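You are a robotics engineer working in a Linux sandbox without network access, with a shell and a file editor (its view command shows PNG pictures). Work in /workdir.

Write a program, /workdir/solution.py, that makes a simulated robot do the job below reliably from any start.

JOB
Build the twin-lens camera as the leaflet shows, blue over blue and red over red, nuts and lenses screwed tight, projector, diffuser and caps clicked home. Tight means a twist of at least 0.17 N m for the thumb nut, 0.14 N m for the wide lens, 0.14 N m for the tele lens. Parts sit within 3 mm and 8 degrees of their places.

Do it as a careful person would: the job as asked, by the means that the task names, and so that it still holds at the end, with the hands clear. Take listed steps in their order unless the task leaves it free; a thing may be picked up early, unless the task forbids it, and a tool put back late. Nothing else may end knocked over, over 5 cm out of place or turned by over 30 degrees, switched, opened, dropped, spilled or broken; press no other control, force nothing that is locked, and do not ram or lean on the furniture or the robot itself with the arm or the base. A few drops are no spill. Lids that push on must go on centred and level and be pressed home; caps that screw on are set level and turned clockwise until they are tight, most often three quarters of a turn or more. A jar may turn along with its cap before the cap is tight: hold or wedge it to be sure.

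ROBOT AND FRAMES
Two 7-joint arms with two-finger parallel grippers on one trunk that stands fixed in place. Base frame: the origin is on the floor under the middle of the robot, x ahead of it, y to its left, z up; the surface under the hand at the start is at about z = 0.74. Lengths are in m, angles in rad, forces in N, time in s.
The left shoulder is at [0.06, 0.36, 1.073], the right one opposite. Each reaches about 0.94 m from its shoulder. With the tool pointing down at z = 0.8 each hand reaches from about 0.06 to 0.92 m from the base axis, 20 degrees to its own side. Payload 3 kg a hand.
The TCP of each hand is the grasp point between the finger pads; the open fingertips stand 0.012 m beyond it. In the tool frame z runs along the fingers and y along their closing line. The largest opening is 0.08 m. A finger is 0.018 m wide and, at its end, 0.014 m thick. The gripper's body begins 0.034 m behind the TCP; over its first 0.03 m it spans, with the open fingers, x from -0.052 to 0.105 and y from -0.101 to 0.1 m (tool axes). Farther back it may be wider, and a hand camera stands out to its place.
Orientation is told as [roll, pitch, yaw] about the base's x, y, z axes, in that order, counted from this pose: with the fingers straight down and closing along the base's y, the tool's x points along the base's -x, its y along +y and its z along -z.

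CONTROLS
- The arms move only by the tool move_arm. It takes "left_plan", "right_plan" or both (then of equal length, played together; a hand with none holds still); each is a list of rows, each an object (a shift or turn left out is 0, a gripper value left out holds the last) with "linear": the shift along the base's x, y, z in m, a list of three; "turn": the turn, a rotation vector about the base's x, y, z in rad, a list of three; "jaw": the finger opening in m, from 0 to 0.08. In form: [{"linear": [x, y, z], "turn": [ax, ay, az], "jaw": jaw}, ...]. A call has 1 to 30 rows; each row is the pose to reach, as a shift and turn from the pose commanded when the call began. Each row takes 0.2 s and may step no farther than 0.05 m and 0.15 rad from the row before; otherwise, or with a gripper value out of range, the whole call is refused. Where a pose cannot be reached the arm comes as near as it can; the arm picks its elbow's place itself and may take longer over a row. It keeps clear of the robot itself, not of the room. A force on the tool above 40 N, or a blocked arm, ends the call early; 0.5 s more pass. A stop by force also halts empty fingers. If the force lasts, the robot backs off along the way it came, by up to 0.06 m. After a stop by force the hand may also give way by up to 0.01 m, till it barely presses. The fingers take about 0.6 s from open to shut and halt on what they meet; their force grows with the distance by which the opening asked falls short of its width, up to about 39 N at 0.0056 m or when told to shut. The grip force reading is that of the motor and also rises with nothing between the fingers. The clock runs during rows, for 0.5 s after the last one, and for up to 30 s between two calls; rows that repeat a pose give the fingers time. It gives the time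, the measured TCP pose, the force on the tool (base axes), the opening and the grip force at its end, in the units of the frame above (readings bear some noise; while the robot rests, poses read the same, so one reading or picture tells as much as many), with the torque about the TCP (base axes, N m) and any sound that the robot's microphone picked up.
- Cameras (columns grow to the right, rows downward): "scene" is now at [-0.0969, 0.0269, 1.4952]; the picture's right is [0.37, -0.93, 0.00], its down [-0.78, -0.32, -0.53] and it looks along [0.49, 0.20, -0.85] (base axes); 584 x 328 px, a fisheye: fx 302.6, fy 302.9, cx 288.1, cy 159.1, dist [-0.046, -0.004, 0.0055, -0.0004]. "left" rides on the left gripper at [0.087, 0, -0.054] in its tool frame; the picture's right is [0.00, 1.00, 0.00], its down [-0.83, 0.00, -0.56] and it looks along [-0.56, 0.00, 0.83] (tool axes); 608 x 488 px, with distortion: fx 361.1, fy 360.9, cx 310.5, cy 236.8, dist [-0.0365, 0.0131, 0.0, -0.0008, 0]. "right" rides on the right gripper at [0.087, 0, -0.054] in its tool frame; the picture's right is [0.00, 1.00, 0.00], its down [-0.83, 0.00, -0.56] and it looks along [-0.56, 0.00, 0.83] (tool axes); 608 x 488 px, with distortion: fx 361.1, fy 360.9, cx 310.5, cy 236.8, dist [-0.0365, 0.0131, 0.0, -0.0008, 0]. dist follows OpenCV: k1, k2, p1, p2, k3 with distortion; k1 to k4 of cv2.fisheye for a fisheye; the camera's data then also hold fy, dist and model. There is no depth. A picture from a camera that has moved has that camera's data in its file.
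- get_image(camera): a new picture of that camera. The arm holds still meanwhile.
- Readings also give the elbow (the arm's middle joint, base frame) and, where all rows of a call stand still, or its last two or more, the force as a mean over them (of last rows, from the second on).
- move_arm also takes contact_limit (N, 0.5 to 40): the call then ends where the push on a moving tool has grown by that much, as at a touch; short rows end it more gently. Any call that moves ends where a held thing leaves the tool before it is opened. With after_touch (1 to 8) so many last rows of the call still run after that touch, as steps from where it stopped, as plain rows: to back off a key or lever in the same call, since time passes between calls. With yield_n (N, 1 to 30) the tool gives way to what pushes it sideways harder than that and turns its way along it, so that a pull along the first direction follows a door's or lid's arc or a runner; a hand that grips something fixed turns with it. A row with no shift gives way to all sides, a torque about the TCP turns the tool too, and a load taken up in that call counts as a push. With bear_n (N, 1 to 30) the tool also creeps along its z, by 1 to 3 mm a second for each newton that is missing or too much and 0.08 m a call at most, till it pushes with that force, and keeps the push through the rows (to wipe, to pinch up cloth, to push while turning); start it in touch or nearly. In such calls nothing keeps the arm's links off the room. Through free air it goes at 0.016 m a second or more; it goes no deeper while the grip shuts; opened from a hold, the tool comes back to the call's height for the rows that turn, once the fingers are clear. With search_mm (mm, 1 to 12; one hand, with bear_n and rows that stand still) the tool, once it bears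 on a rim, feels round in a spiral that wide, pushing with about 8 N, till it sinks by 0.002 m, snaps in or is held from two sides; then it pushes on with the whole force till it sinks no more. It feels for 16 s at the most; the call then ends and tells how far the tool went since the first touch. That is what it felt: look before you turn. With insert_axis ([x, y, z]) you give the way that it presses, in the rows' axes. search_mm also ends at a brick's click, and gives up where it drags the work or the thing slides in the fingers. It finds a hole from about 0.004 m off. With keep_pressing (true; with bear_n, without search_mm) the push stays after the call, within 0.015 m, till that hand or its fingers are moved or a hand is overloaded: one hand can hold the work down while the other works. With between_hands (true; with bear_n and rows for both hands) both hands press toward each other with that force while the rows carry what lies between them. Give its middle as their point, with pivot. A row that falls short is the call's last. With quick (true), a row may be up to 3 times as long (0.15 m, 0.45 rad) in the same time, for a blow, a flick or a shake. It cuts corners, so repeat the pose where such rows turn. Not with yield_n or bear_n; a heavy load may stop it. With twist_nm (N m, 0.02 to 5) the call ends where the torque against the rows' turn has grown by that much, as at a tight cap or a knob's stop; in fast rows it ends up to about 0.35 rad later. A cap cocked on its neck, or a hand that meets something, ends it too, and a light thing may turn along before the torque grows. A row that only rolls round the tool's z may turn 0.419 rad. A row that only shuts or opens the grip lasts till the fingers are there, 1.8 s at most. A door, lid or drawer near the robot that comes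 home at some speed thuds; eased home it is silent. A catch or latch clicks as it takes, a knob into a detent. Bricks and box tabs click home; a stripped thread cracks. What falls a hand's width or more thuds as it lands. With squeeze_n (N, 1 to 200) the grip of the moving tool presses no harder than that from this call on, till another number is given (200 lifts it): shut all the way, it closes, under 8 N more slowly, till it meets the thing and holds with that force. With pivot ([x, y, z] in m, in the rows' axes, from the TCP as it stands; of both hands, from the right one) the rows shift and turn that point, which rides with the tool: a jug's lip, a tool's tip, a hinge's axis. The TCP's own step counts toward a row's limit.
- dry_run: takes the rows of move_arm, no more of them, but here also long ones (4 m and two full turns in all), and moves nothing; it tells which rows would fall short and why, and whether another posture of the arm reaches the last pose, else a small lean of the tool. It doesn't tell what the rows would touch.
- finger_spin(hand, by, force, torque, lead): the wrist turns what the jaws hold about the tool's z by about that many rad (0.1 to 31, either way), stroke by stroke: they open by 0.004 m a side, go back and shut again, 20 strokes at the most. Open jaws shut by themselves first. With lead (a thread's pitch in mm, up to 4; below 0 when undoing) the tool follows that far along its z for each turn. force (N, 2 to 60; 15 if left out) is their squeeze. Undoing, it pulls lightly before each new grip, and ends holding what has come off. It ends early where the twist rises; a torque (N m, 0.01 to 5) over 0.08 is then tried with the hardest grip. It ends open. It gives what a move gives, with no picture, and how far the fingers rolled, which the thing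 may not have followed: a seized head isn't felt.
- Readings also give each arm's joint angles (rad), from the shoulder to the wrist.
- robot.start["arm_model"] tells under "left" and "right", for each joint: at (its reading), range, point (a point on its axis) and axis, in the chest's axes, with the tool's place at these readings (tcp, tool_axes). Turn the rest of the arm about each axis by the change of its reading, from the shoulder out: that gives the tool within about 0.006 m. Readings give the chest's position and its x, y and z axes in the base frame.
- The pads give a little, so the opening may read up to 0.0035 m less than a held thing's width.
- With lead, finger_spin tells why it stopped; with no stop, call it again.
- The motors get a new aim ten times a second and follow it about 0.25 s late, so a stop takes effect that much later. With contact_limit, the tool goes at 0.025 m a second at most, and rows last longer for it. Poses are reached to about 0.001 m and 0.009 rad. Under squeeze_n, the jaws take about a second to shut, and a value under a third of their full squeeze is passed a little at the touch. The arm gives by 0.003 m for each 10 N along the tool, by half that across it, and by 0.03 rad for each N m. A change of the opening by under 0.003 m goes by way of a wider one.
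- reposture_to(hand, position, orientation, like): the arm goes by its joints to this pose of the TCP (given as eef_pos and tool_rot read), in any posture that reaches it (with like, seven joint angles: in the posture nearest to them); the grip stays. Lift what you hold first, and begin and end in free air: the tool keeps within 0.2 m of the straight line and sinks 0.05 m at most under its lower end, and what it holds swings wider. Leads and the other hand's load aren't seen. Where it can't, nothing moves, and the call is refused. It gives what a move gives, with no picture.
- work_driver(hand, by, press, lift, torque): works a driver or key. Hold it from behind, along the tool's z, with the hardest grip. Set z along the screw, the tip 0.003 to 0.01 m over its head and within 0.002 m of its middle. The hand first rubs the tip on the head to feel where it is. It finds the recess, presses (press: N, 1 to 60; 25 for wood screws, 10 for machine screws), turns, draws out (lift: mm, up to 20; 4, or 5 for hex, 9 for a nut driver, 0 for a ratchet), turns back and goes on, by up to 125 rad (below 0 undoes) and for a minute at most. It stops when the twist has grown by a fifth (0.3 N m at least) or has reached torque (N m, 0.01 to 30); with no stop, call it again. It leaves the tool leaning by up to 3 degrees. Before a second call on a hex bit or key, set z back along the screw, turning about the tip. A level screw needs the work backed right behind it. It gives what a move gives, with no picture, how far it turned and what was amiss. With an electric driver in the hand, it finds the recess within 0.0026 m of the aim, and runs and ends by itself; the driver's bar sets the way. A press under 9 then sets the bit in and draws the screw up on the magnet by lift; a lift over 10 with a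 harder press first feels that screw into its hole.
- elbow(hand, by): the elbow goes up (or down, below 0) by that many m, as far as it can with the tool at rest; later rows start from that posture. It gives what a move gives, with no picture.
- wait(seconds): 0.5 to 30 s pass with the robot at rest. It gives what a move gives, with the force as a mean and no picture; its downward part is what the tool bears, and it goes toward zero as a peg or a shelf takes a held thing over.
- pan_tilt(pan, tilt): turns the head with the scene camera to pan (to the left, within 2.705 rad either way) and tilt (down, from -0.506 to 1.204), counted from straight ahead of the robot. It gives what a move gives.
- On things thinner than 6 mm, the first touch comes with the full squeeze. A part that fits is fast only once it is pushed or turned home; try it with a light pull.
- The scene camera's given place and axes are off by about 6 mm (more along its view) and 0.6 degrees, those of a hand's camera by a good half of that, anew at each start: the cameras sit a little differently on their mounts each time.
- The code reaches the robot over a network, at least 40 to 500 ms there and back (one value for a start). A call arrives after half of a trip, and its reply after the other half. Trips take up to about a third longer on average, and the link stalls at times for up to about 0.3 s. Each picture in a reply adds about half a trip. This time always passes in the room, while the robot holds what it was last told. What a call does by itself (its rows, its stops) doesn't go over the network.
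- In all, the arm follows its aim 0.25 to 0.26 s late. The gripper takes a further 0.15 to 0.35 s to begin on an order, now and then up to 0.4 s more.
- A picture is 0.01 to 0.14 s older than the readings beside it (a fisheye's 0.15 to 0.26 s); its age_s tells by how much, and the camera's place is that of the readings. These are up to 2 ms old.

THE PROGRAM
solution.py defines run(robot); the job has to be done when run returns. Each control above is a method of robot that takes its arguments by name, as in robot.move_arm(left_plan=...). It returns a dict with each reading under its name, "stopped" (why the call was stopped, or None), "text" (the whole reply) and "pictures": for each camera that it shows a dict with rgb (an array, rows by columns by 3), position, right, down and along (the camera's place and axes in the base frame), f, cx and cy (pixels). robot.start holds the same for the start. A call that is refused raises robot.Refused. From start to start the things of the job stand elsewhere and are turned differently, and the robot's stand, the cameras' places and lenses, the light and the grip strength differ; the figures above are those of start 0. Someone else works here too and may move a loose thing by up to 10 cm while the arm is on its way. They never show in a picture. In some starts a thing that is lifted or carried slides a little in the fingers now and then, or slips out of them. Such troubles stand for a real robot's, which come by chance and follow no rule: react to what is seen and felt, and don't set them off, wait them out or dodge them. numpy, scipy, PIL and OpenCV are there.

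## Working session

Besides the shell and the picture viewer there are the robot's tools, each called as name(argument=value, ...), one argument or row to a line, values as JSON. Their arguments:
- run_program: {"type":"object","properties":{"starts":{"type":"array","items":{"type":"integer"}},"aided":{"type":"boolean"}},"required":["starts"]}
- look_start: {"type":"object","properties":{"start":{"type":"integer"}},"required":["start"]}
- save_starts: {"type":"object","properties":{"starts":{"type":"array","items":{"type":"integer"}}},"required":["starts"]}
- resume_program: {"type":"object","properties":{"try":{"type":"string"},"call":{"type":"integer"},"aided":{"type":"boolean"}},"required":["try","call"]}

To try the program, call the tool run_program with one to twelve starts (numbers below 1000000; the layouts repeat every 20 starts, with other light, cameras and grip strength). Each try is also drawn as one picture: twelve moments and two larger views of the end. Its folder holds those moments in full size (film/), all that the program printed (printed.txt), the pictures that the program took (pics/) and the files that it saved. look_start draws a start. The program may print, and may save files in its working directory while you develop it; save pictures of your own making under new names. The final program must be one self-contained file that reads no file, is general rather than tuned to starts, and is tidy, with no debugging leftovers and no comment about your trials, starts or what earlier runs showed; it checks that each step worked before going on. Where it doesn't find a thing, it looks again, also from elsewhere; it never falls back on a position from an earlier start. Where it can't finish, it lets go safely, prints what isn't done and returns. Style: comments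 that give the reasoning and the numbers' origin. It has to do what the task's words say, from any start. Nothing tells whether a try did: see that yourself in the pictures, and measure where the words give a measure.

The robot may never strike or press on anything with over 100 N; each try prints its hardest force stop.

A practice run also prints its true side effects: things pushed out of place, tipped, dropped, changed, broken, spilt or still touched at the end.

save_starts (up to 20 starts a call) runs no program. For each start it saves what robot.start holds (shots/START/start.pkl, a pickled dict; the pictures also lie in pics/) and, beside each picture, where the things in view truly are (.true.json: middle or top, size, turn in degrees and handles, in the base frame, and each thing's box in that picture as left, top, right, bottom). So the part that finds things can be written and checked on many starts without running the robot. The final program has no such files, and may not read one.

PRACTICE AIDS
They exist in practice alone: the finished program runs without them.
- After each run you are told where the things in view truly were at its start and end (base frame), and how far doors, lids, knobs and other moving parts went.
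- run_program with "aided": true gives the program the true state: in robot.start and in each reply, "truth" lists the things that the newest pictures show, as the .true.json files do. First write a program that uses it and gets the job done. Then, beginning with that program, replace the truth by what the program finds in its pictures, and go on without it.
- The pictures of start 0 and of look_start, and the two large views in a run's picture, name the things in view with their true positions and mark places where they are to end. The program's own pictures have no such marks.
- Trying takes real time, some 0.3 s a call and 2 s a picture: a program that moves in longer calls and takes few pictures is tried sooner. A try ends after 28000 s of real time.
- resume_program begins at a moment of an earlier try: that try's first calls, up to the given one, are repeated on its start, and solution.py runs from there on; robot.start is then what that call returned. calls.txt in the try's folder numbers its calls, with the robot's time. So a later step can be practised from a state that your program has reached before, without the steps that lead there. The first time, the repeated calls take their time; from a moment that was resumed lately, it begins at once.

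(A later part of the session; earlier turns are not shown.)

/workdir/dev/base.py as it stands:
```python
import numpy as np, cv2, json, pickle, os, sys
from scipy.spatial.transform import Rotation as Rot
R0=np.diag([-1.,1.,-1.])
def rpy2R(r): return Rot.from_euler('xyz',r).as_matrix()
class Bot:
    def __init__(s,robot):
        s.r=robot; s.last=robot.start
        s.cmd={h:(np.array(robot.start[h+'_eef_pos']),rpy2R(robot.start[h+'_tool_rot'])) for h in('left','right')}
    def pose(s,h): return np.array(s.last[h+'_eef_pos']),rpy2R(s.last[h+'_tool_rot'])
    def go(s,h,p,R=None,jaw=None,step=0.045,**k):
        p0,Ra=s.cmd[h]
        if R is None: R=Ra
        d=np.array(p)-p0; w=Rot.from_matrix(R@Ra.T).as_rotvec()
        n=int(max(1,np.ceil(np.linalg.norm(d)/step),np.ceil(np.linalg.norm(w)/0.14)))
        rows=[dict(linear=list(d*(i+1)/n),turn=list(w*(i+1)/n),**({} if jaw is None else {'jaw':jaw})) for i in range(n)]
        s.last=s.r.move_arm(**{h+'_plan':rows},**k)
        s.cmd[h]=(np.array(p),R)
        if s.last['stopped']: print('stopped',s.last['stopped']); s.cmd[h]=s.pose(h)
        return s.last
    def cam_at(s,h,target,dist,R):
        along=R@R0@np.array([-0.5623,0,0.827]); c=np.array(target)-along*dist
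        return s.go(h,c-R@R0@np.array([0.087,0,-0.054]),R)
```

View /tmp/a.png

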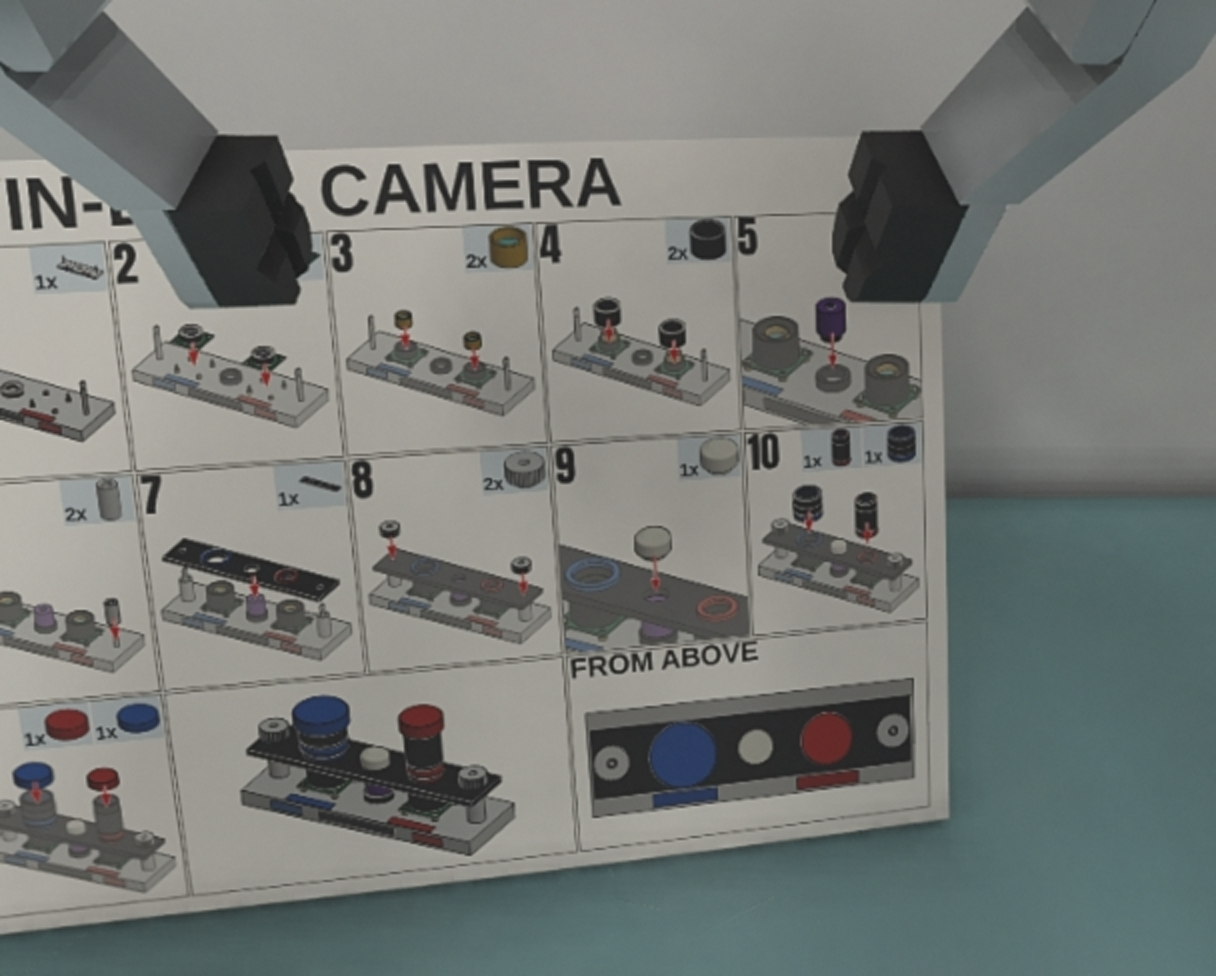

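View /workdir/runs/002_start0/film.png

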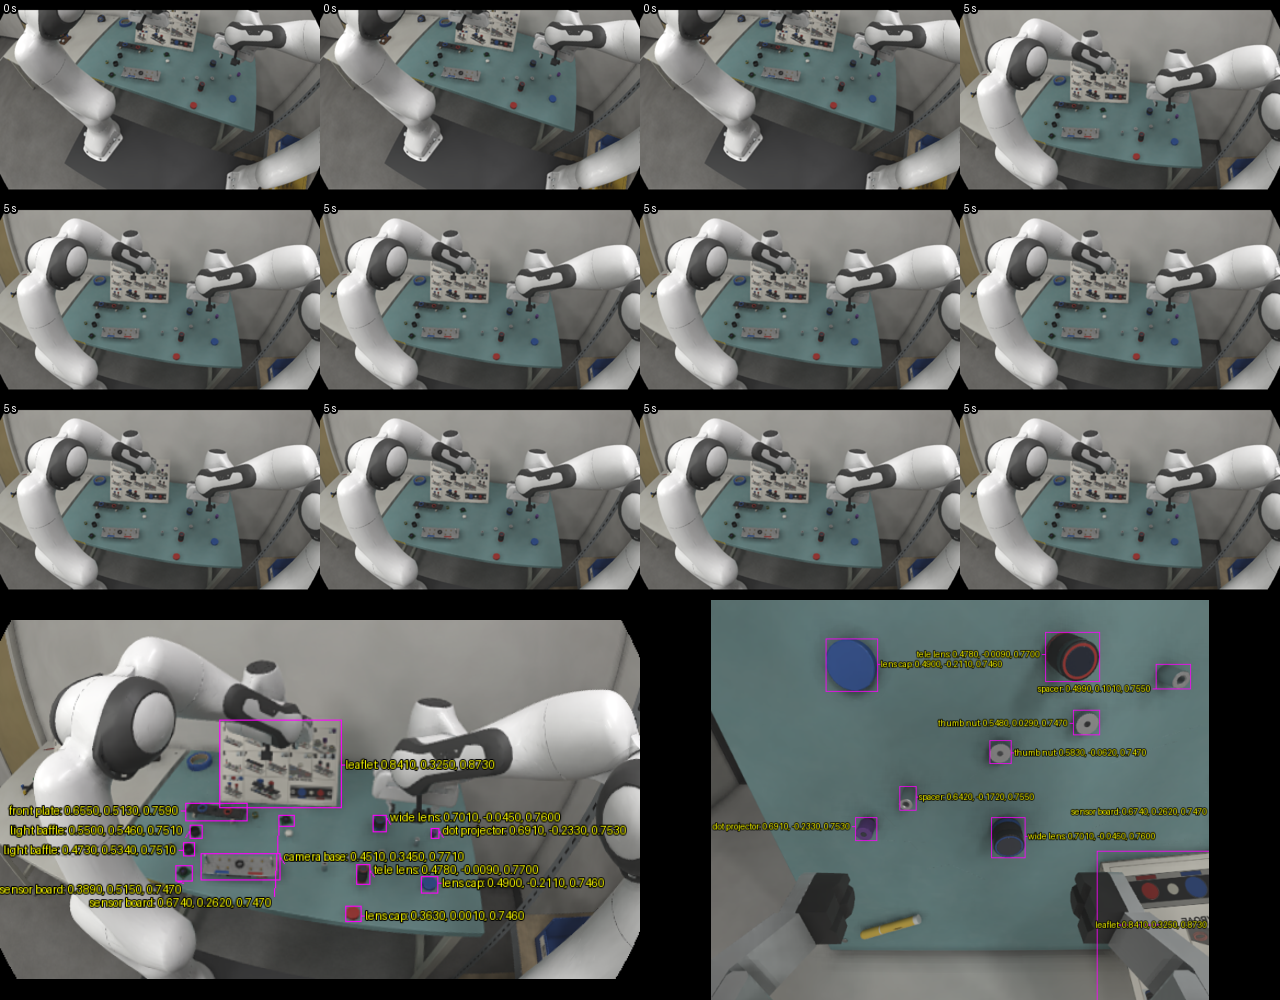

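```bash
cd /workdir; cat dev/base.py > solution.py; cat >> solution.py <<'E'
def run(robot):
    b=Bot(robot)
    def shot(h,tag):
        robot.wait(seconds=0.5)
        r=robot.get_image(camera=h); print(tag, r['pictures'][h]['position'])
    R=rpy2R([0,-0.55,0.12])
    for y,z in [(0.43,0.90),(0.32,0.90),(0.22,0.90),(0.22,0.82),(0.43,0.82)]:
        x=0.841+(z-0.873)*0.35-(y-0.325)*0.12
        b.cam_at('left',[x,y,z],0.2,R); shot('left','leaflet')
    R=rpy2R([0,0,0])
    b.go('left',[0.55,0.33,0.98],R)
    R=rpy2R([0,0,0.19])
    b.cam_at('left',[0.451,0.345,0.76],0.2,R); shot('left','base')
    for dy in(-0.06,0.06):
        b.cam_at('left',[0.451-dy*0.19,0.345+dy,0.76],0.155,R); shot('left','base')
    R=rpy2R([0,0.5,0.19])
    b.cam_at('left',[0.451,0.345,0.76],0.21,R); shot('left','basetop')
    for dy in(-0.06,0.06):
        b.cam_at('left',[0.451-dy*0.19,0.345+dy,0.76],0.15,R); shot('left','basetop')
    for nm,p in [('board',[0.389,0.515,0.747]),('baffle',[0.473,0.534,0.75]),('plate',[0.655,0.513,0.76]),('filter',[0.673,0.369,0.747]),('board',[0.674,0.262,0.747]),('diff',[0.612,0.235,0.749])]:
        b.go('left',b.cmd['left'][0]+[0,0,0.06])
        b.cam_at('left',p,0.17 if nm=='plate' else 0.135,rpy2R([0,0,0])); shot('left',nm)
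        if nm in('board','plate','baffle') :
            b.cam_at('left',p,0.18 if nm=='plate' else 0.135,rpy2R([0,0.5,0])); shot('left',nm)
    b.go('left',[0.5,0.4,1.0],rpy2R([0,0,0]))
    for nm,p in [('spacer',[0.642,-0.172,0.76]),('proj',[0.691,-0.233,0.76]),('wide',[0.701,-0.045,0.77]),('nut',[0.583,-0.062,0.75]),('tele',[0.478,-0.009,0.78]),('cap',[0.49,-0.211,0.746])]:
        b.go('right',b.cmd['right'][0]+[0,0,0.06])
        b.cam_at('right',p,0.135,rpy2R([0,0,0])); shot('right',nm)
E
```

```text
(no output)
```

run_program(
  starts=[0],
  aided=true,
)

```text
start 0: the program ran to its end; ended at 134 s after 95 calls; force stops 0; side effects: none; picture: runs/003_start0/film.png
truly, at the start (base frame, m): camera base middle [0.451, 0.345, 0.771], turned -79.0 degrees; sensor board middle [0.389, 0.515, 0.747], turned 156.0 degrees; filter cell middle [0.673, 0.369, 0.747], turned 92.0 degrees; light baffle middle [0.473, 0.534, 0.751], turned -146.0 degrees; spacer middle [0.642, -0.172, 0.755], turned 45.0 degrees; sensor board middle [0.674, 0.262, 0.747], turned -57.0 degrees; light baffle middle [0.55, 0.546, 0.751], turned 112.0 degrees; spacer middle [0.499, 0.101, 0.755], turned 10.0 degrees; front plate middle [0.655, 0.513, 0.759], turned -88.0 degrees; thumb nut middle [0.548, 0.029, 0.747], turned -106.0 degrees; thumb nut middle [0.583, -0.062, 0.747], turned -129.0 degrees; dot projector middle [0.691, -0.233, 0.753], turned 89.0 degrees; diffuser middle [0.612, 0.235, 0.749], turned 86.0 degrees; wide lens middle [0.701, -0.045, 0.76], turned 91.0 degrees; lens cap middle [0.49, -0.211, 0.746], turned -66.0 degrees; tele lens middle [0.478, -0.009, 0.77], turned 12.0 degrees
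truly, at the end (base frame, m): camera base middle [0.451, 0.345, 0.771], turned -79.0 degrees; sensor board middle [0.389, 0.515, 0.747], turned 156.0 degrees; filter cell middle [0.673, 0.369, 0.747], turned 92.0 degrees; light baffle middle [0.473, 0.534, 0.751], turned -146.0 degrees; spacer middle [0.642, -0.172, 0.755], turned 45.0 degrees; sensor board middle [0.674, 0.262, 0.747], turned -57.0 degrees; light baffle middle [0.55, 0.546, 0.751], turned 112.0 degrees; front plate middle [0.655, 0.513, 0.759], turned -88.0 degrees; thumb nut middle [0.583, -0.062, 0.747], turned -129.0 degrees; dot projector middle [0.691, -0.233, 0.753], turned 89.0 degrees; diffuser middle [0.612, 0.235, 0.749], turned 86.0 degrees; wide lens middle [0.701, -0.045, 0.76], turned 91.0 degrees; lens cap middle [0.49, -0.211, 0.746], turned -66.0 degrees; tele lens middle [0.478, -0.009, 0.77], turned 12.0 degrees; lens cap middle [0.363, 0.001, 0.746], turned -135.0 degrees; leaflet middle [0.841, 0.325, 0.873], turned -83.0 degrees
leaflet [0.6553 0.4089 0.9819]
leaflet [0.6701 0.3    0.9812]
leaflet [0.6815 0.2    0.9788]
leaflet [0.6546 0.1997 0.8991]
leaflet [0.629  0.409  0.8986]
base [0.339  0.3235 0.9275]
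base [0.3775 0.2681 0.8882]
base [0.3532 0.3881 0.8897]
basetop [0.4294 0.3414 0.9701]
basetop [0.4445 0.2837 0.9089]
basetop [0.4218 0.4014 0.9088]
board [0.3151 0.5135 0.8589]
board [0.3744 0.5146 0.8822]
baffle [0.395  0.5346 0.8596]
baffle [0.4581 0.5339 0.883 ]
plate [0.5591 0.5097 0.897 ]
plate [0.6361 0.5126 0.9374]
filter [0.5973 0.3688 0.8576]
board [0.5956 0.2594 0.858 ]
board [0.6594 0.2621 0.8797]
diff [0.5331 0.2344 0.86  ]
spacer [ 0.5656 -0.1744  0.8682]
proj [ 0.6144 -0.2327  0.871 ]
wide [ 0.6265 -0.047   0.8793]
nut [ 0.5081 -0.0634  0.8608]
tele [ 0.4034 -0.0098  0.8903]
cap [ 0.4143 -0.2106  0.8551]
```

```bash
cd /workdir; python3 -c "
import cv2,glob,numpy as np
fs=sorted(glob.glob('runs/003_start0/pics/*.png'))[3:]
print(fs)
I=[cv2.imread(f)[::-1,::-1] for f in fs]
def up(i,k): return cv2.resize(i,None,fx=k,fy=k,interpolation=cv2.INTER_CUBIC)
def g(i): return (255*(i/255.)**0.7).astype(np.uint8)
cv2.imwrite('/tmp/a.png',np.vstack([np.hstack([I[0],I[2]]),np.hstack([I[4],I[3]])]))
cv2.imwrite('/tmp/b.png',g(np.vstack([np.hstack(I[5:8]),np.hstack(I[8:11])])))
c=[up(i[144:344,198:398],2) for i in I[11:]]
cv2.imwrite('/tmp/c.png',g(np.vstack([np.hstack(c[k*4:k*4+4]) for k in range(4)])))
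cv2.imwrite('/tmp/d.png',g(np.vstack([up(I[15][130:370],2),up(I[16][130:370],2)])))
"
```

```text
['runs/003_start0/pics/003_left.png', 'runs/003_start0/pics/007_left.png', 'runs/003_start0/pics/011_left.png', 'runs/003_start0/pics/014_left.png', 'runs/003_start0/pics/018_left.png', 'runs/003_start0/pics/023_left.png', 'runs/003_start0/pics/027_left.png', 'runs/003_start0/pics/030_left.png', 'runs/003_start0/pics/034_left.png', 'runs/003_start0/pics/038_left.png', 'runs/003_start0/pics/042_left.png', 'runs/003_start0/pics/047_left.png', 'runs/003_start0/pics/050_left.png', 'runs/003_start0/pics/055_left.png', 'runs/003_start0/pics/059_left.png', 'runs/003_start0/pics/064_left.png', 'runs/003_start0/pics/068_left.png', 'runs/003_start0/pics/073_left.png', 'runs/003_start0/pics/078_left.png', 'runs/003_start0/pics/081_left.png', 'runs/003_start0/pics/086_left.png', 'runs/003_start0/pics/092_right.png', 'runs/003_start0/pics/097_right.png', 'runs/003_start0/pics/102_right.png', 'runs/003_start0/pics/107_right.png', 'runs/003_start0/pics/112_right.png', 'runs/003_start0/pics/116_right.png']
```

View /tmp/a.png

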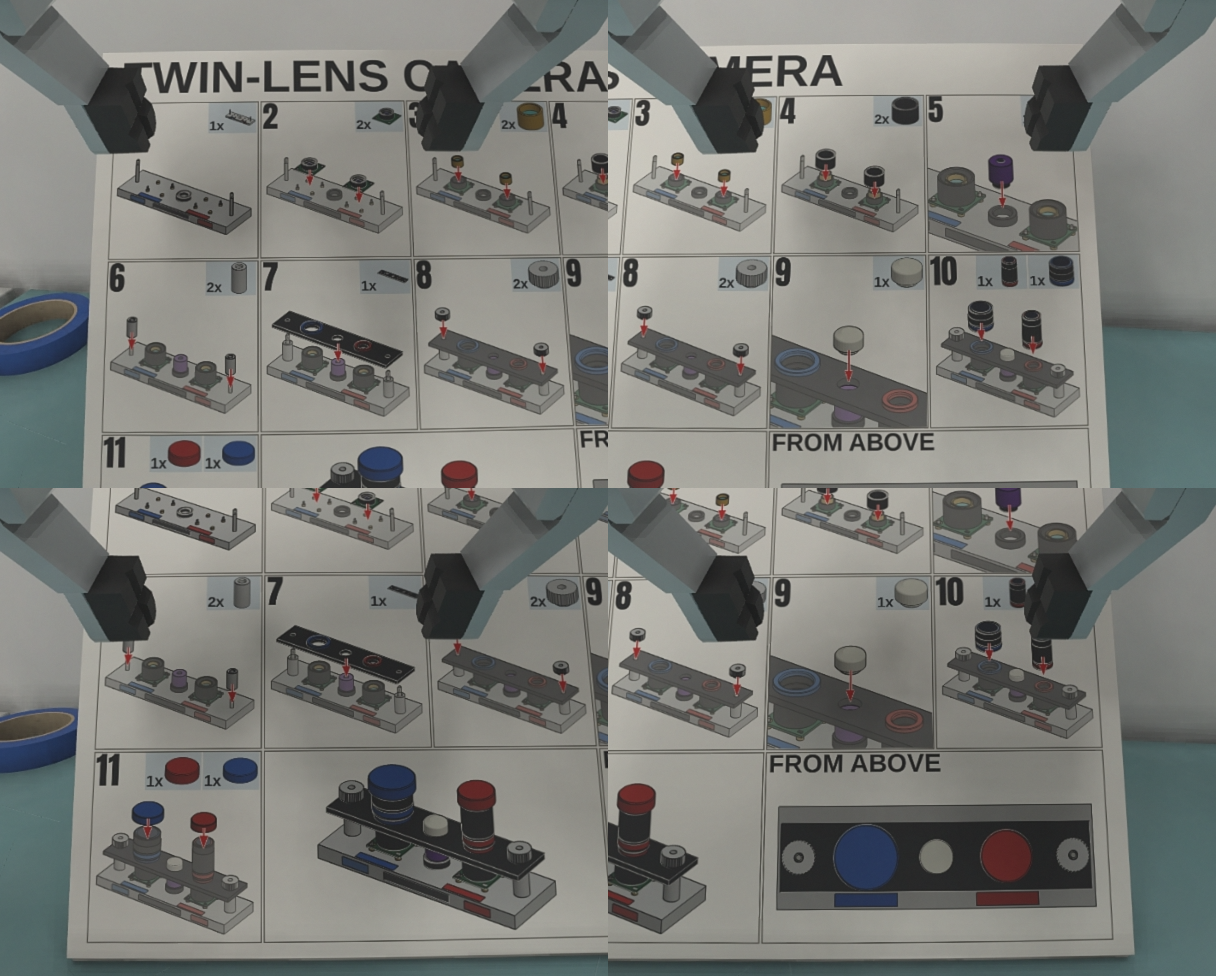

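View /tmp/b.png

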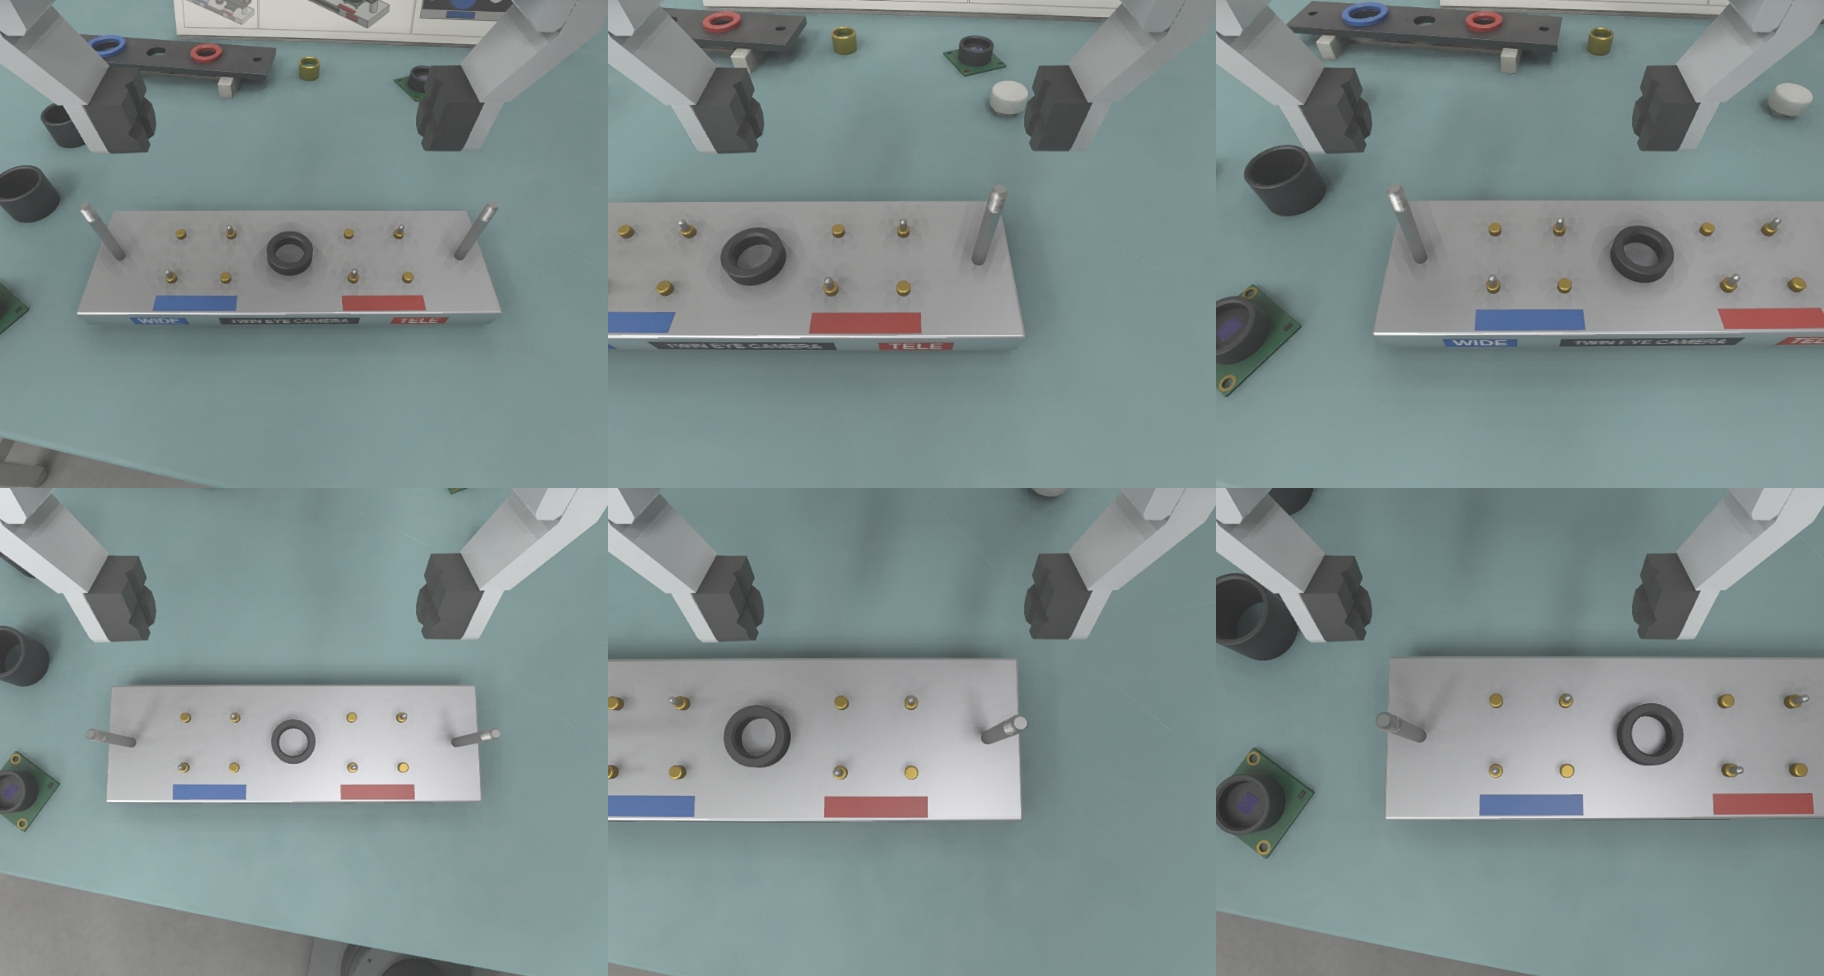

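View /tmp/c.png

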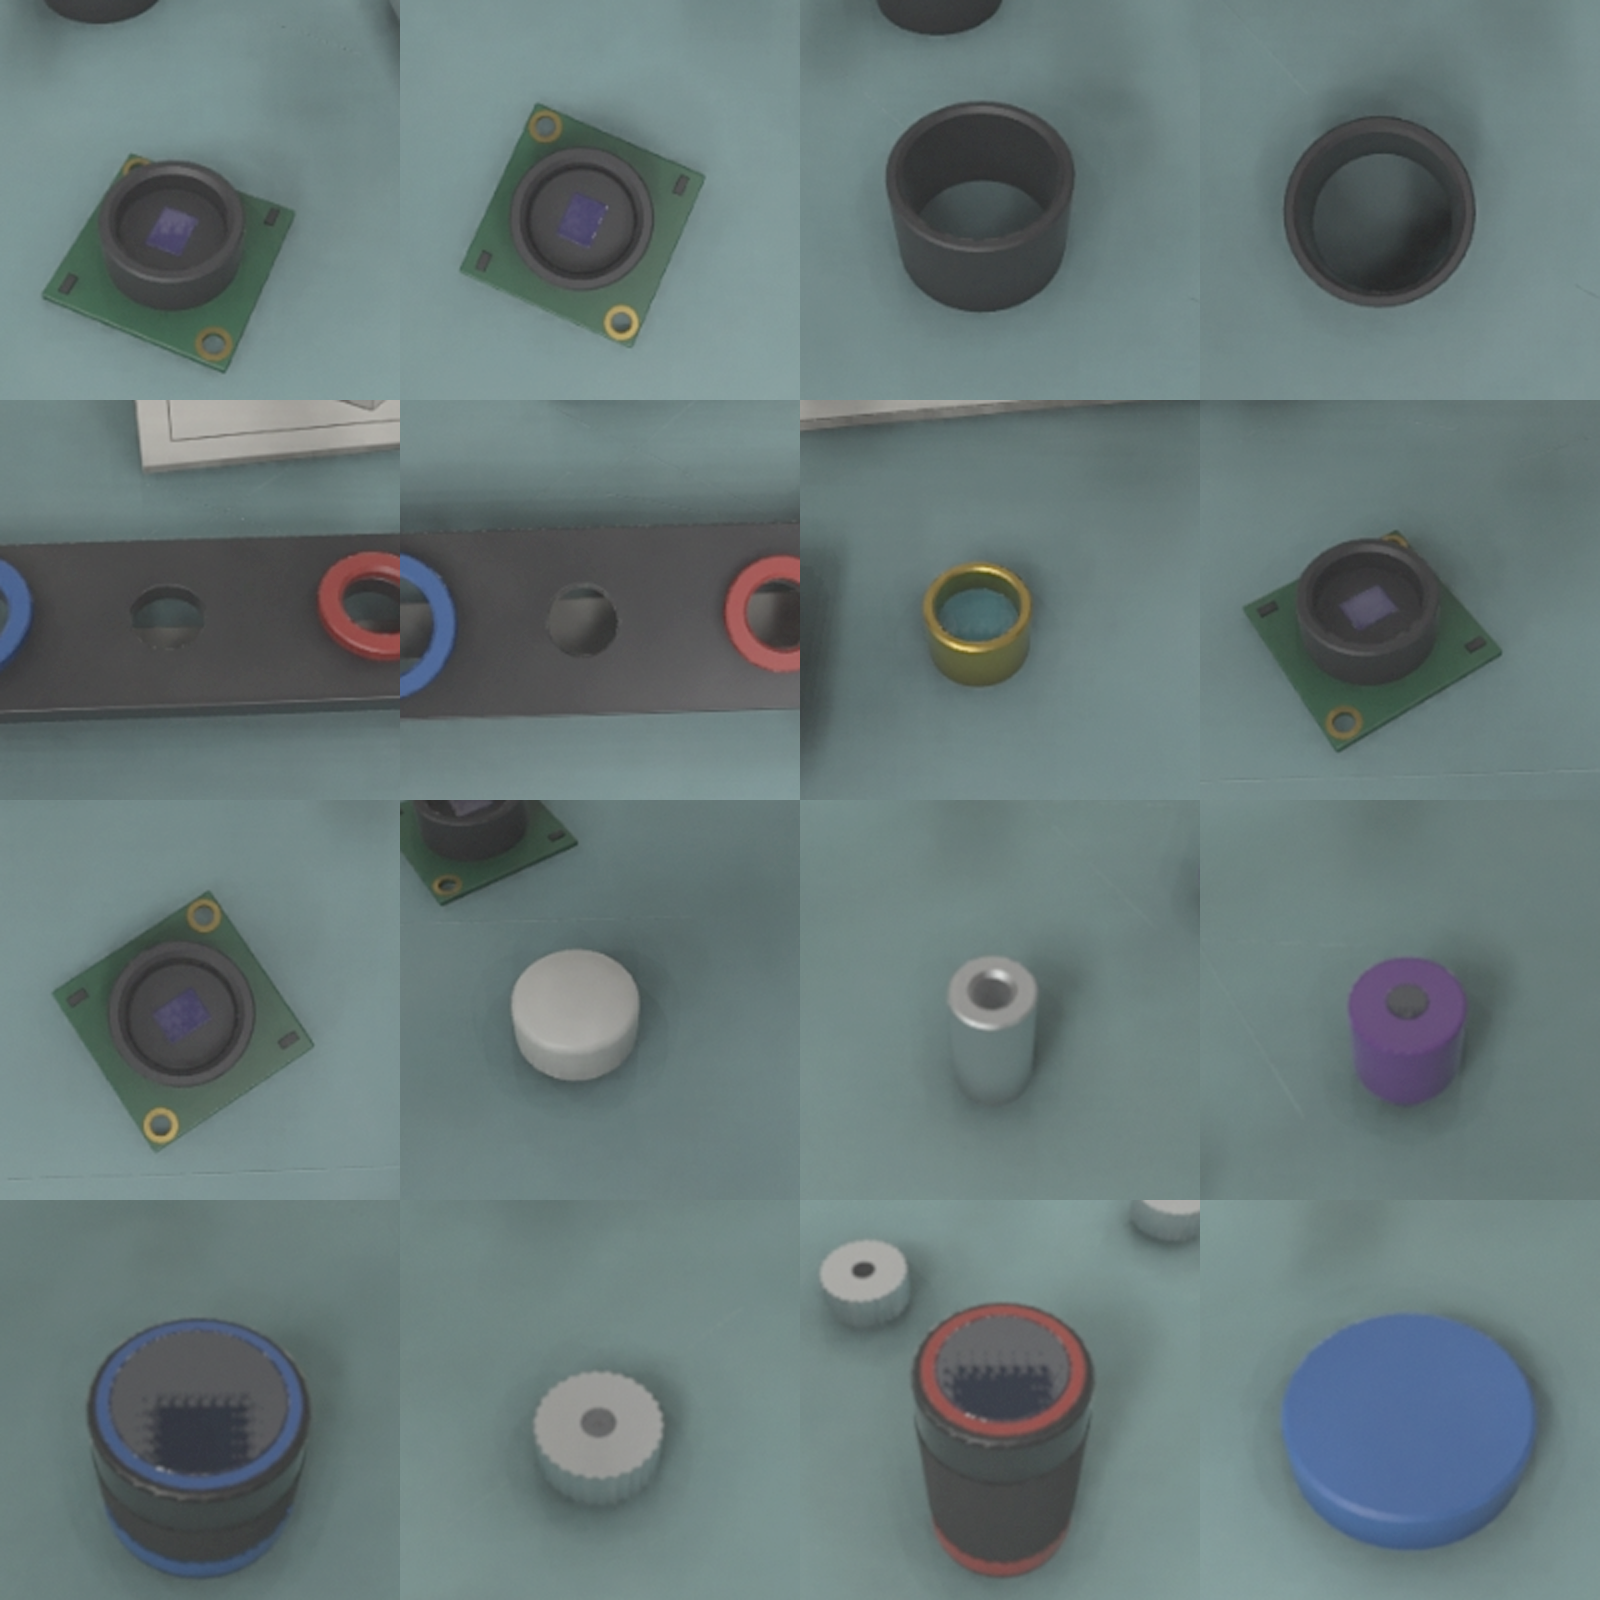

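View /tmp/d.png

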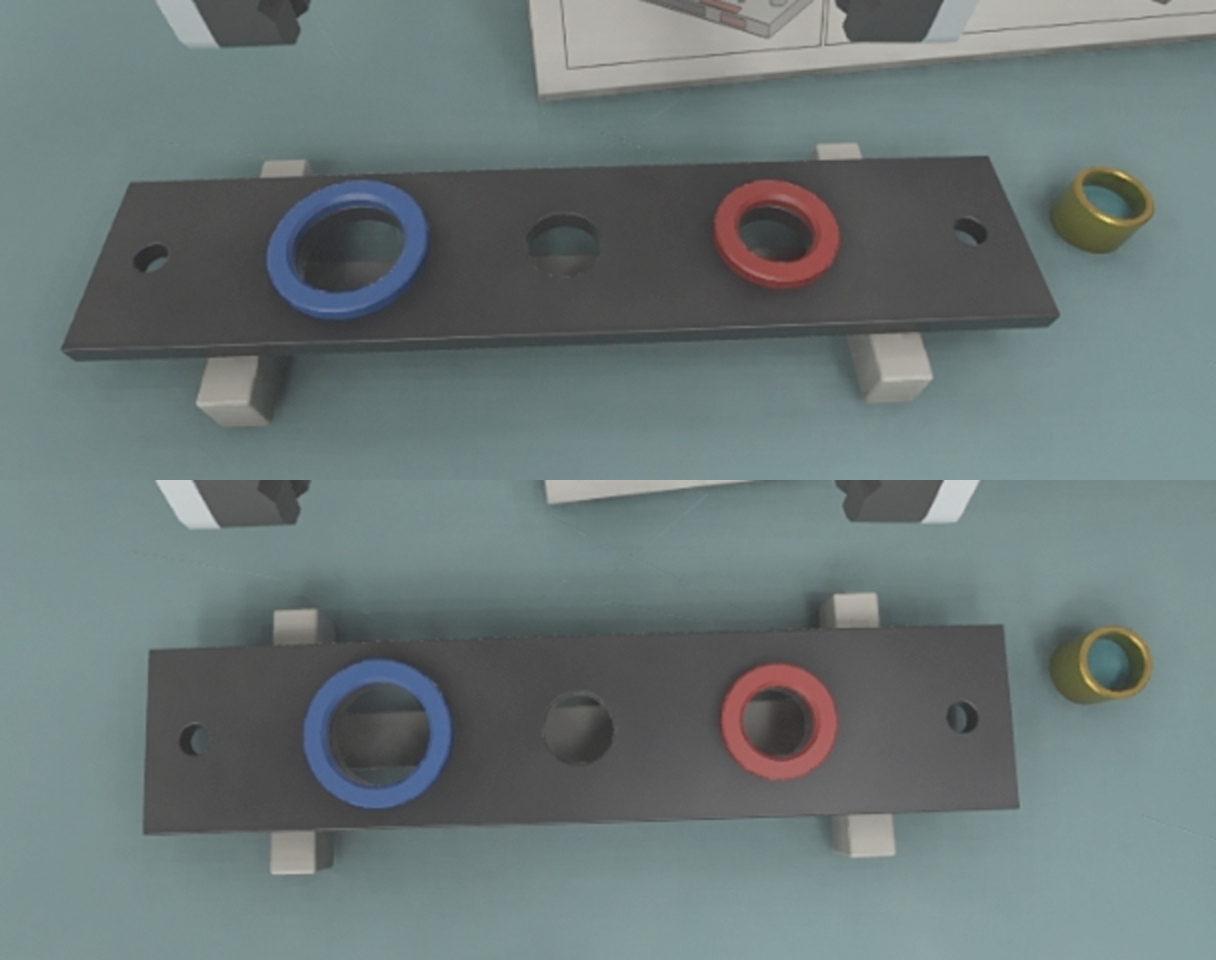

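```bash
cd /workdir; python3 - <<'E'
import cv2,glob,numpy as np,json,pickle
i=cv2.imread('runs/003_start0/pics/038_left.png')[::-1,::-1]
def up(i,k): return cv2.resize(i,None,fx=k,fy=k,interpolation=cv2.INTER_CUBIC)
def g(i): return (255*(i/255.)**0.5).astype(np.uint8)
j=cv2.imread('runs/003_start0/pics/027_left.png')[::-1,::-1]
cv2.imwrite('/tmp/a.png',np.vstack([np.hstack([g(up(i[40:170,60:190],4)),g(up(i[40:170,390:520],4))]),up(j[175:305,170:430],4)]))
for s in range(20):
    st=pickle.load(open(f'shots/{s}/start.pkl','rb'))
    p=st['pictures']['left'];q=st['pictures']['right']
    print(s,st['left_eef_pos'],st['right_eef_pos'],st['left_tool_rot'],np.round(p['position']-st['left_eef_pos'],4),p['along'],p['f'],p['cx'],p['cy'],p['dist'][:2],p['rgb'].shape,q['f'],st['head pan, tilt'],st['chest position'])
E
```

```text
0 [0.5329, 0.321, 1.0294] [0.5196, -0.1011, 0.995] [0.0, 0.0, 0.0] [-0.0882  0.0003  0.0535] [ 0.5623  0.0018 -0.827 ] 361.1 310.5 236.8 [-0.0365  0.0131] (488, 608, 3) 361.1 [0.382, 1.009] [0.0001, -0.0, 1.073]
1 [0.6209, 0.3065, 1.0473] [0.4884, -0.2869, 1.0776] [0.0, 0.0, 0.0] [-0.0855  0.0006  0.0534] [ 5.622e-01  5.000e-04 -8.271e-01] 361.1 310.5 236.8 [-0.0365  0.0131] (488, 608, 3) 361.1 [0.499, 0.637] [-0.0, -0.0001, 1.0733]
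2 [0.562, 0.3991, 1.0103] [0.6172, -0.2217, 1.0044] [0.0, 0.0, 0.0] [-0.0869  0.0011  0.0534] [ 0.5624  0.0017 -0.8269] 361.1 310.5 236.8 [-0.0365  0.0131] (488, 608, 3) 361.1 [0.15, 0.757] [0.0, -0.0001, 1.0731]
3 [0.6325, 0.1232, 1.031] [0.6168, -0.3234, 1.0142] [0.0, 0.0, 0.0] [-0.0853 -0.0001  0.053 ] [ 5.621e-01 -3.000e-04 -8.270e-01] 361.1 310.5 236.8 [-0.0365  0.0131] (488, 608, 3) 361.1 [-0.157, 0.963] [0.0, 0.0001, 1.0731]
4 [0.533, 0.3052, 1.0416] [0.4831, -0.0465, 1.0008] [0.0, 0.0, 0.0] [-0.0872  0.0009  0.0533] [ 5.616e-01 -4.000e-04 -8.274e-01] 361.1 310.5 236.8 [-0.0365  0.0131] (488, 608, 3) 361.1 [0.407, 0.965] [-0.0, 0.0, 1.0729]
5 [0.5333, 0.3895, 1.0117] [0.5221, -0.1447, 1.0858] [0.0, 0.0, 0.0] [-0.0867  0.0014  0.0534] [ 5.615e-01 -5.000e-04 -8.275e-01] 361.1 310.5 236.8 [-0.0365  0.0131] (488, 608, 3) 361.1 [0.367, 1.025] [-0.0001, 0.0, 1.0731]
6 [0.4931, 0.2683, 1.0796] [0.5548, -0.1817, 1.0774] [0.0, 0.0, 0.0] [-0.0861 -0.0012  0.0533] [ 5.618e-01 -8.000e-04 -8.273e-01] 361.1 310.5 236.8 [-0.0365  0.0131] (488, 608, 3) 361.1 [0.058, 0.841] [-0.0001, 0.0001, 1.0731]
7 [0.5154, 0.2854, 1.0251] [0.5528, -0.2195, 1.0441] [0.0, 0.001, 0.0] [-0.0879 -0.0006  0.0533] [ 5.625e-01  6.000e-04 -8.268e-01] 361.1 310.5 236.8 [-0.0365  0.0131] (488, 608, 3) 361.1 [0.641, 0.747] [0.0002, 0.0001, 1.0728]
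8 [0.5527, 0.1926, 1.0352] [0.5228, -0.3222, 1.0807] [0.0, 0.0, 0.0] [-0.0868 -0.0009  0.0534] [ 0.5617  0.0017 -0.8273] 361.1 310.5 236.8 [-0.0365  0.0131] (488, 608, 3) 361.1 [-0.01, 0.901] [0.0002, -0.0001, 1.073]
9 [0.6359, 0.1989, 1.0714] [0.5793, -0.3692, 1.0097] [0.0, 0.0, 0.0] [-0.0876  0.0004  0.0534] [ 5.620e-01 -6.000e-04 -8.271e-01] 361.1 310.5 236.8 [-0.0365  0.0131] (488, 608, 3) 361.1 [-0.187, 0.688] [0.0, -0.0, 1.073]
10 [0.5138, 0.3518, 1.0159] [0.6326, -0.2052, 1.0179] [0.0, 0.0, 0.0] [-0.0856 -0.0004  0.0536] [ 5.622e-01 -7.000e-04 -8.269e-01] 361.1 310.5 236.8 [-0.0365  0.0131] (488, 608, 3) 361.1 [0.555, 0.969] [0.0001, -0.0001, 1.0731]
11 [0.5674, 0.2207, 1.0678] [0.6212, -0.2643, 1.0133] [0.0, 0.0, 0.0] [-0.0862  0.0011  0.0536] [ 0.5614  0.0012 -0.8276] 361.1 310.5 236.8 [-0.0365  0.0131] (488, 608, 3) 361.1 [0.421, 1.045] [-0.0001, 0.0, 1.073]
12 [0.6005, 0.1104, 1.0045] [0.5554, -0.4064, 1.024] [0.0, 0.0, 0.0] [-0.0872  0.0009  0.0534] [ 5.633e-01  1.000e-04 -8.262e-01] 361.1 310.5 236.8 [-0.0365  0.0131] (488, 608, 3) 361.1 [-0.113, 0.935] [0.0, 0.0, 1.073]
13 [0.6096, 0.2519, 1.0875] [0.577, -0.2425, 1.0058] [0.0, 0.0, 0.001] [-0.0861 -0.0014  0.0535] [ 0.5634  0.0014 -0.8261] 361.1 310.5 236.8 [-0.0365  0.0131] (488, 608, 3) 361.1 [0.0, 0.628] [0.0002, 0.0001, 1.073]
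14 [0.5998, 0.3217, 1.0645] [0.6341, -0.142, 1.0805] [0.0, 0.0, 0.0] [-0.0857 -0.0003  0.0533] [ 5.622e-01  7.000e-04 -8.270e-01] 361.1 310.5 236.8 [-0.0365  0.0131] (488, 608, 3) 361.1 [0.131, 0.876] [-0.0001, 0.0001, 1.073]
15 [0.6261, 0.1636, 1.0315] [0.5172, -0.3281, 0.9835] [0.0, 0.0, 0.0] [-0.0867 -0.0011  0.0535] [ 5.612e-01  4.000e-04 -8.277e-01] 361.1 310.5 236.8 [-0.0365  0.0131] (488, 608, 3) 361.1 [-0.182, 0.841] [0.0, 0.0001, 1.073]
16 [0.5361, 0.0386, 1.0878] [0.4776, -0.3304, 1.0171] [0.0, 0.0, 0.0] [-0.0861  0.0013  0.0535] [ 0.5623  0.0009 -0.827 ] 361.1 310.5 236.8 [-0.0365  0.0131] (488, 608, 3) 361.1 [-0.108, 0.731] [0.0, -0.0001, 1.073]
17 [0.4602, 0.382, 1.0405] [0.4817, -0.0577, 1.0283] [0.0, 0.0, 0.0] [-0.0878  0.      0.0532] [ 5.626e-01 -2.000e-04 -8.268e-01] 361.1 310.5 236.8 [-0.0365  0.0131] (488, 608, 3) 361.1 [0.192, 0.894] [-0.0, -0.0001, 1.0731]
18 [0.4806, 0.2962, 1.0366] [0.569, -0.1457, 1.0492] [0.0, 0.0, 0.0] [-0.0879 -0.0006  0.0535] [ 5.639e-01 -4.000e-04 -8.259e-01] 361.1 310.5 236.8 [-0.0365  0.0131] (488, 608, 3) 361.1 [-0.051, 0.663] [-0.0002, 0.0001, 1.0729]
19 [0.6046, 0.3097, 0.9956] [0.5646, -0.1591, 1.0354] [0.0, 0.0, 0.0] [-0.0874 -0.0011  0.0533] [ 5.622e-01 -3.000e-04 -8.271e-01] 361.1 310.5 236.8 [-0.0365  0.0131] (488, 608, 3) 361.1 [0.154, 0.967] [0.0, 0.0001, 1.0729]
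```

View /tmp/a.png

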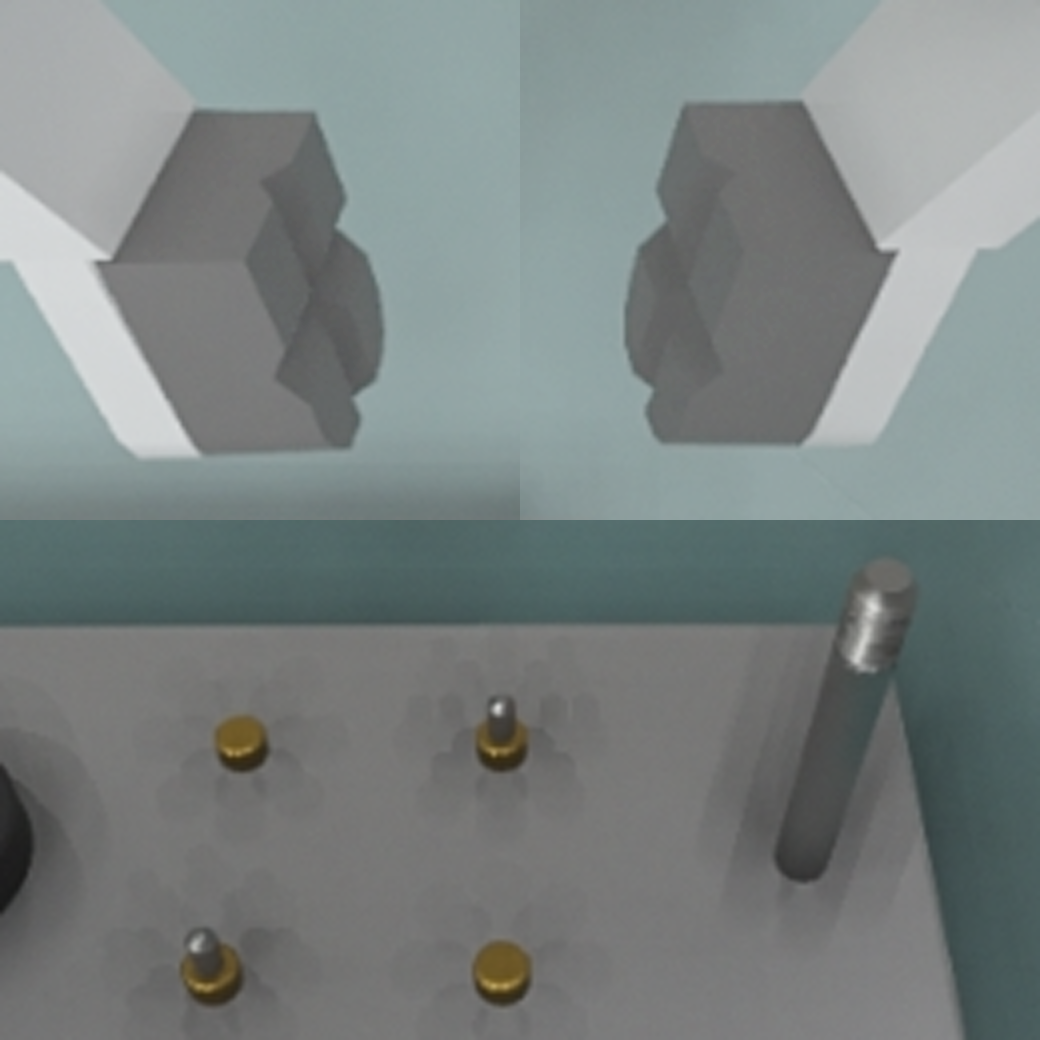

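```bash
cd /workdir; cat >> dev/base.py <<'E'
class Log:
    """Records each call and reply (development only)."""
    def __init__(s,robot):
        s._r=robot; s.start=robot.start; s.Refused=robot.Refused; s.log=[]; s.n=0
    def __getattr__(s,name):
        f=getattr(s._r,name)
        def g(**k):
            r=f(**k); s.n+=1
            e={a:b for a,b in r.items() if a!='pictures'}
            e['pictures']={c:dict(p) for c,p in r.get('pictures',{}).items()}
            with open('log.pkl','ab') as o: pickle.dump((s.n,name,k,e),o)
            return r
        return g
E
cat dev/base.py > solution.py; cat >> solution.py <<'E'
def run(robot):
    robot=Log(robot)
    b=Bot(robot)
    def shot(h,tag):
        r0=robot.wait(seconds=0.7)
        r=robot.get_image(camera=h); p=r['pictures'][h]
        P,R=np.array(r0[h+'_eef_pos']),rpy2R(r0[h+'_tool_rot'])@R0
        print(tag,P,r0[h+'_tool_rot'],'cmd err',np.round(P-b.cmd[h][0],4),'cam in tool',np.round(R.T@(p['position']-P),4),np.round(R.T@p['along'],4),np.round(R.T@p['right'],4))
    c=[0.451,0.345,0.76]
    for yaw in(0.19,1.0,1.8,0.19,-0.7,-1.5):
        for pitch,d in((0,0.2),(0.45,0.2),(0.1,0.16)):
            R=Rot.from_euler('z',yaw).as_matrix()@rpy2R([0,pitch,0])
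            b.cam_at('left',c,d,R); shot('left','base')
    R=rpy2R([0,0,0.19])
    for dx,dy in((0.08,0),(-0.08,0),(0,0.08),(0,-0.08)):
        b.cam_at('left',np.add(c,[dx,dy,0]),0.22,R); shot('left','base')
    b.go('left',[0.55,0.2,0.95],R0@R0,jaw=0.0); shot('left','shut')
    b.go('left',[0.55,0.2,0.95],R0@R0,jaw=0.03); shot('left','30')
E
```

```text
(no output)
```

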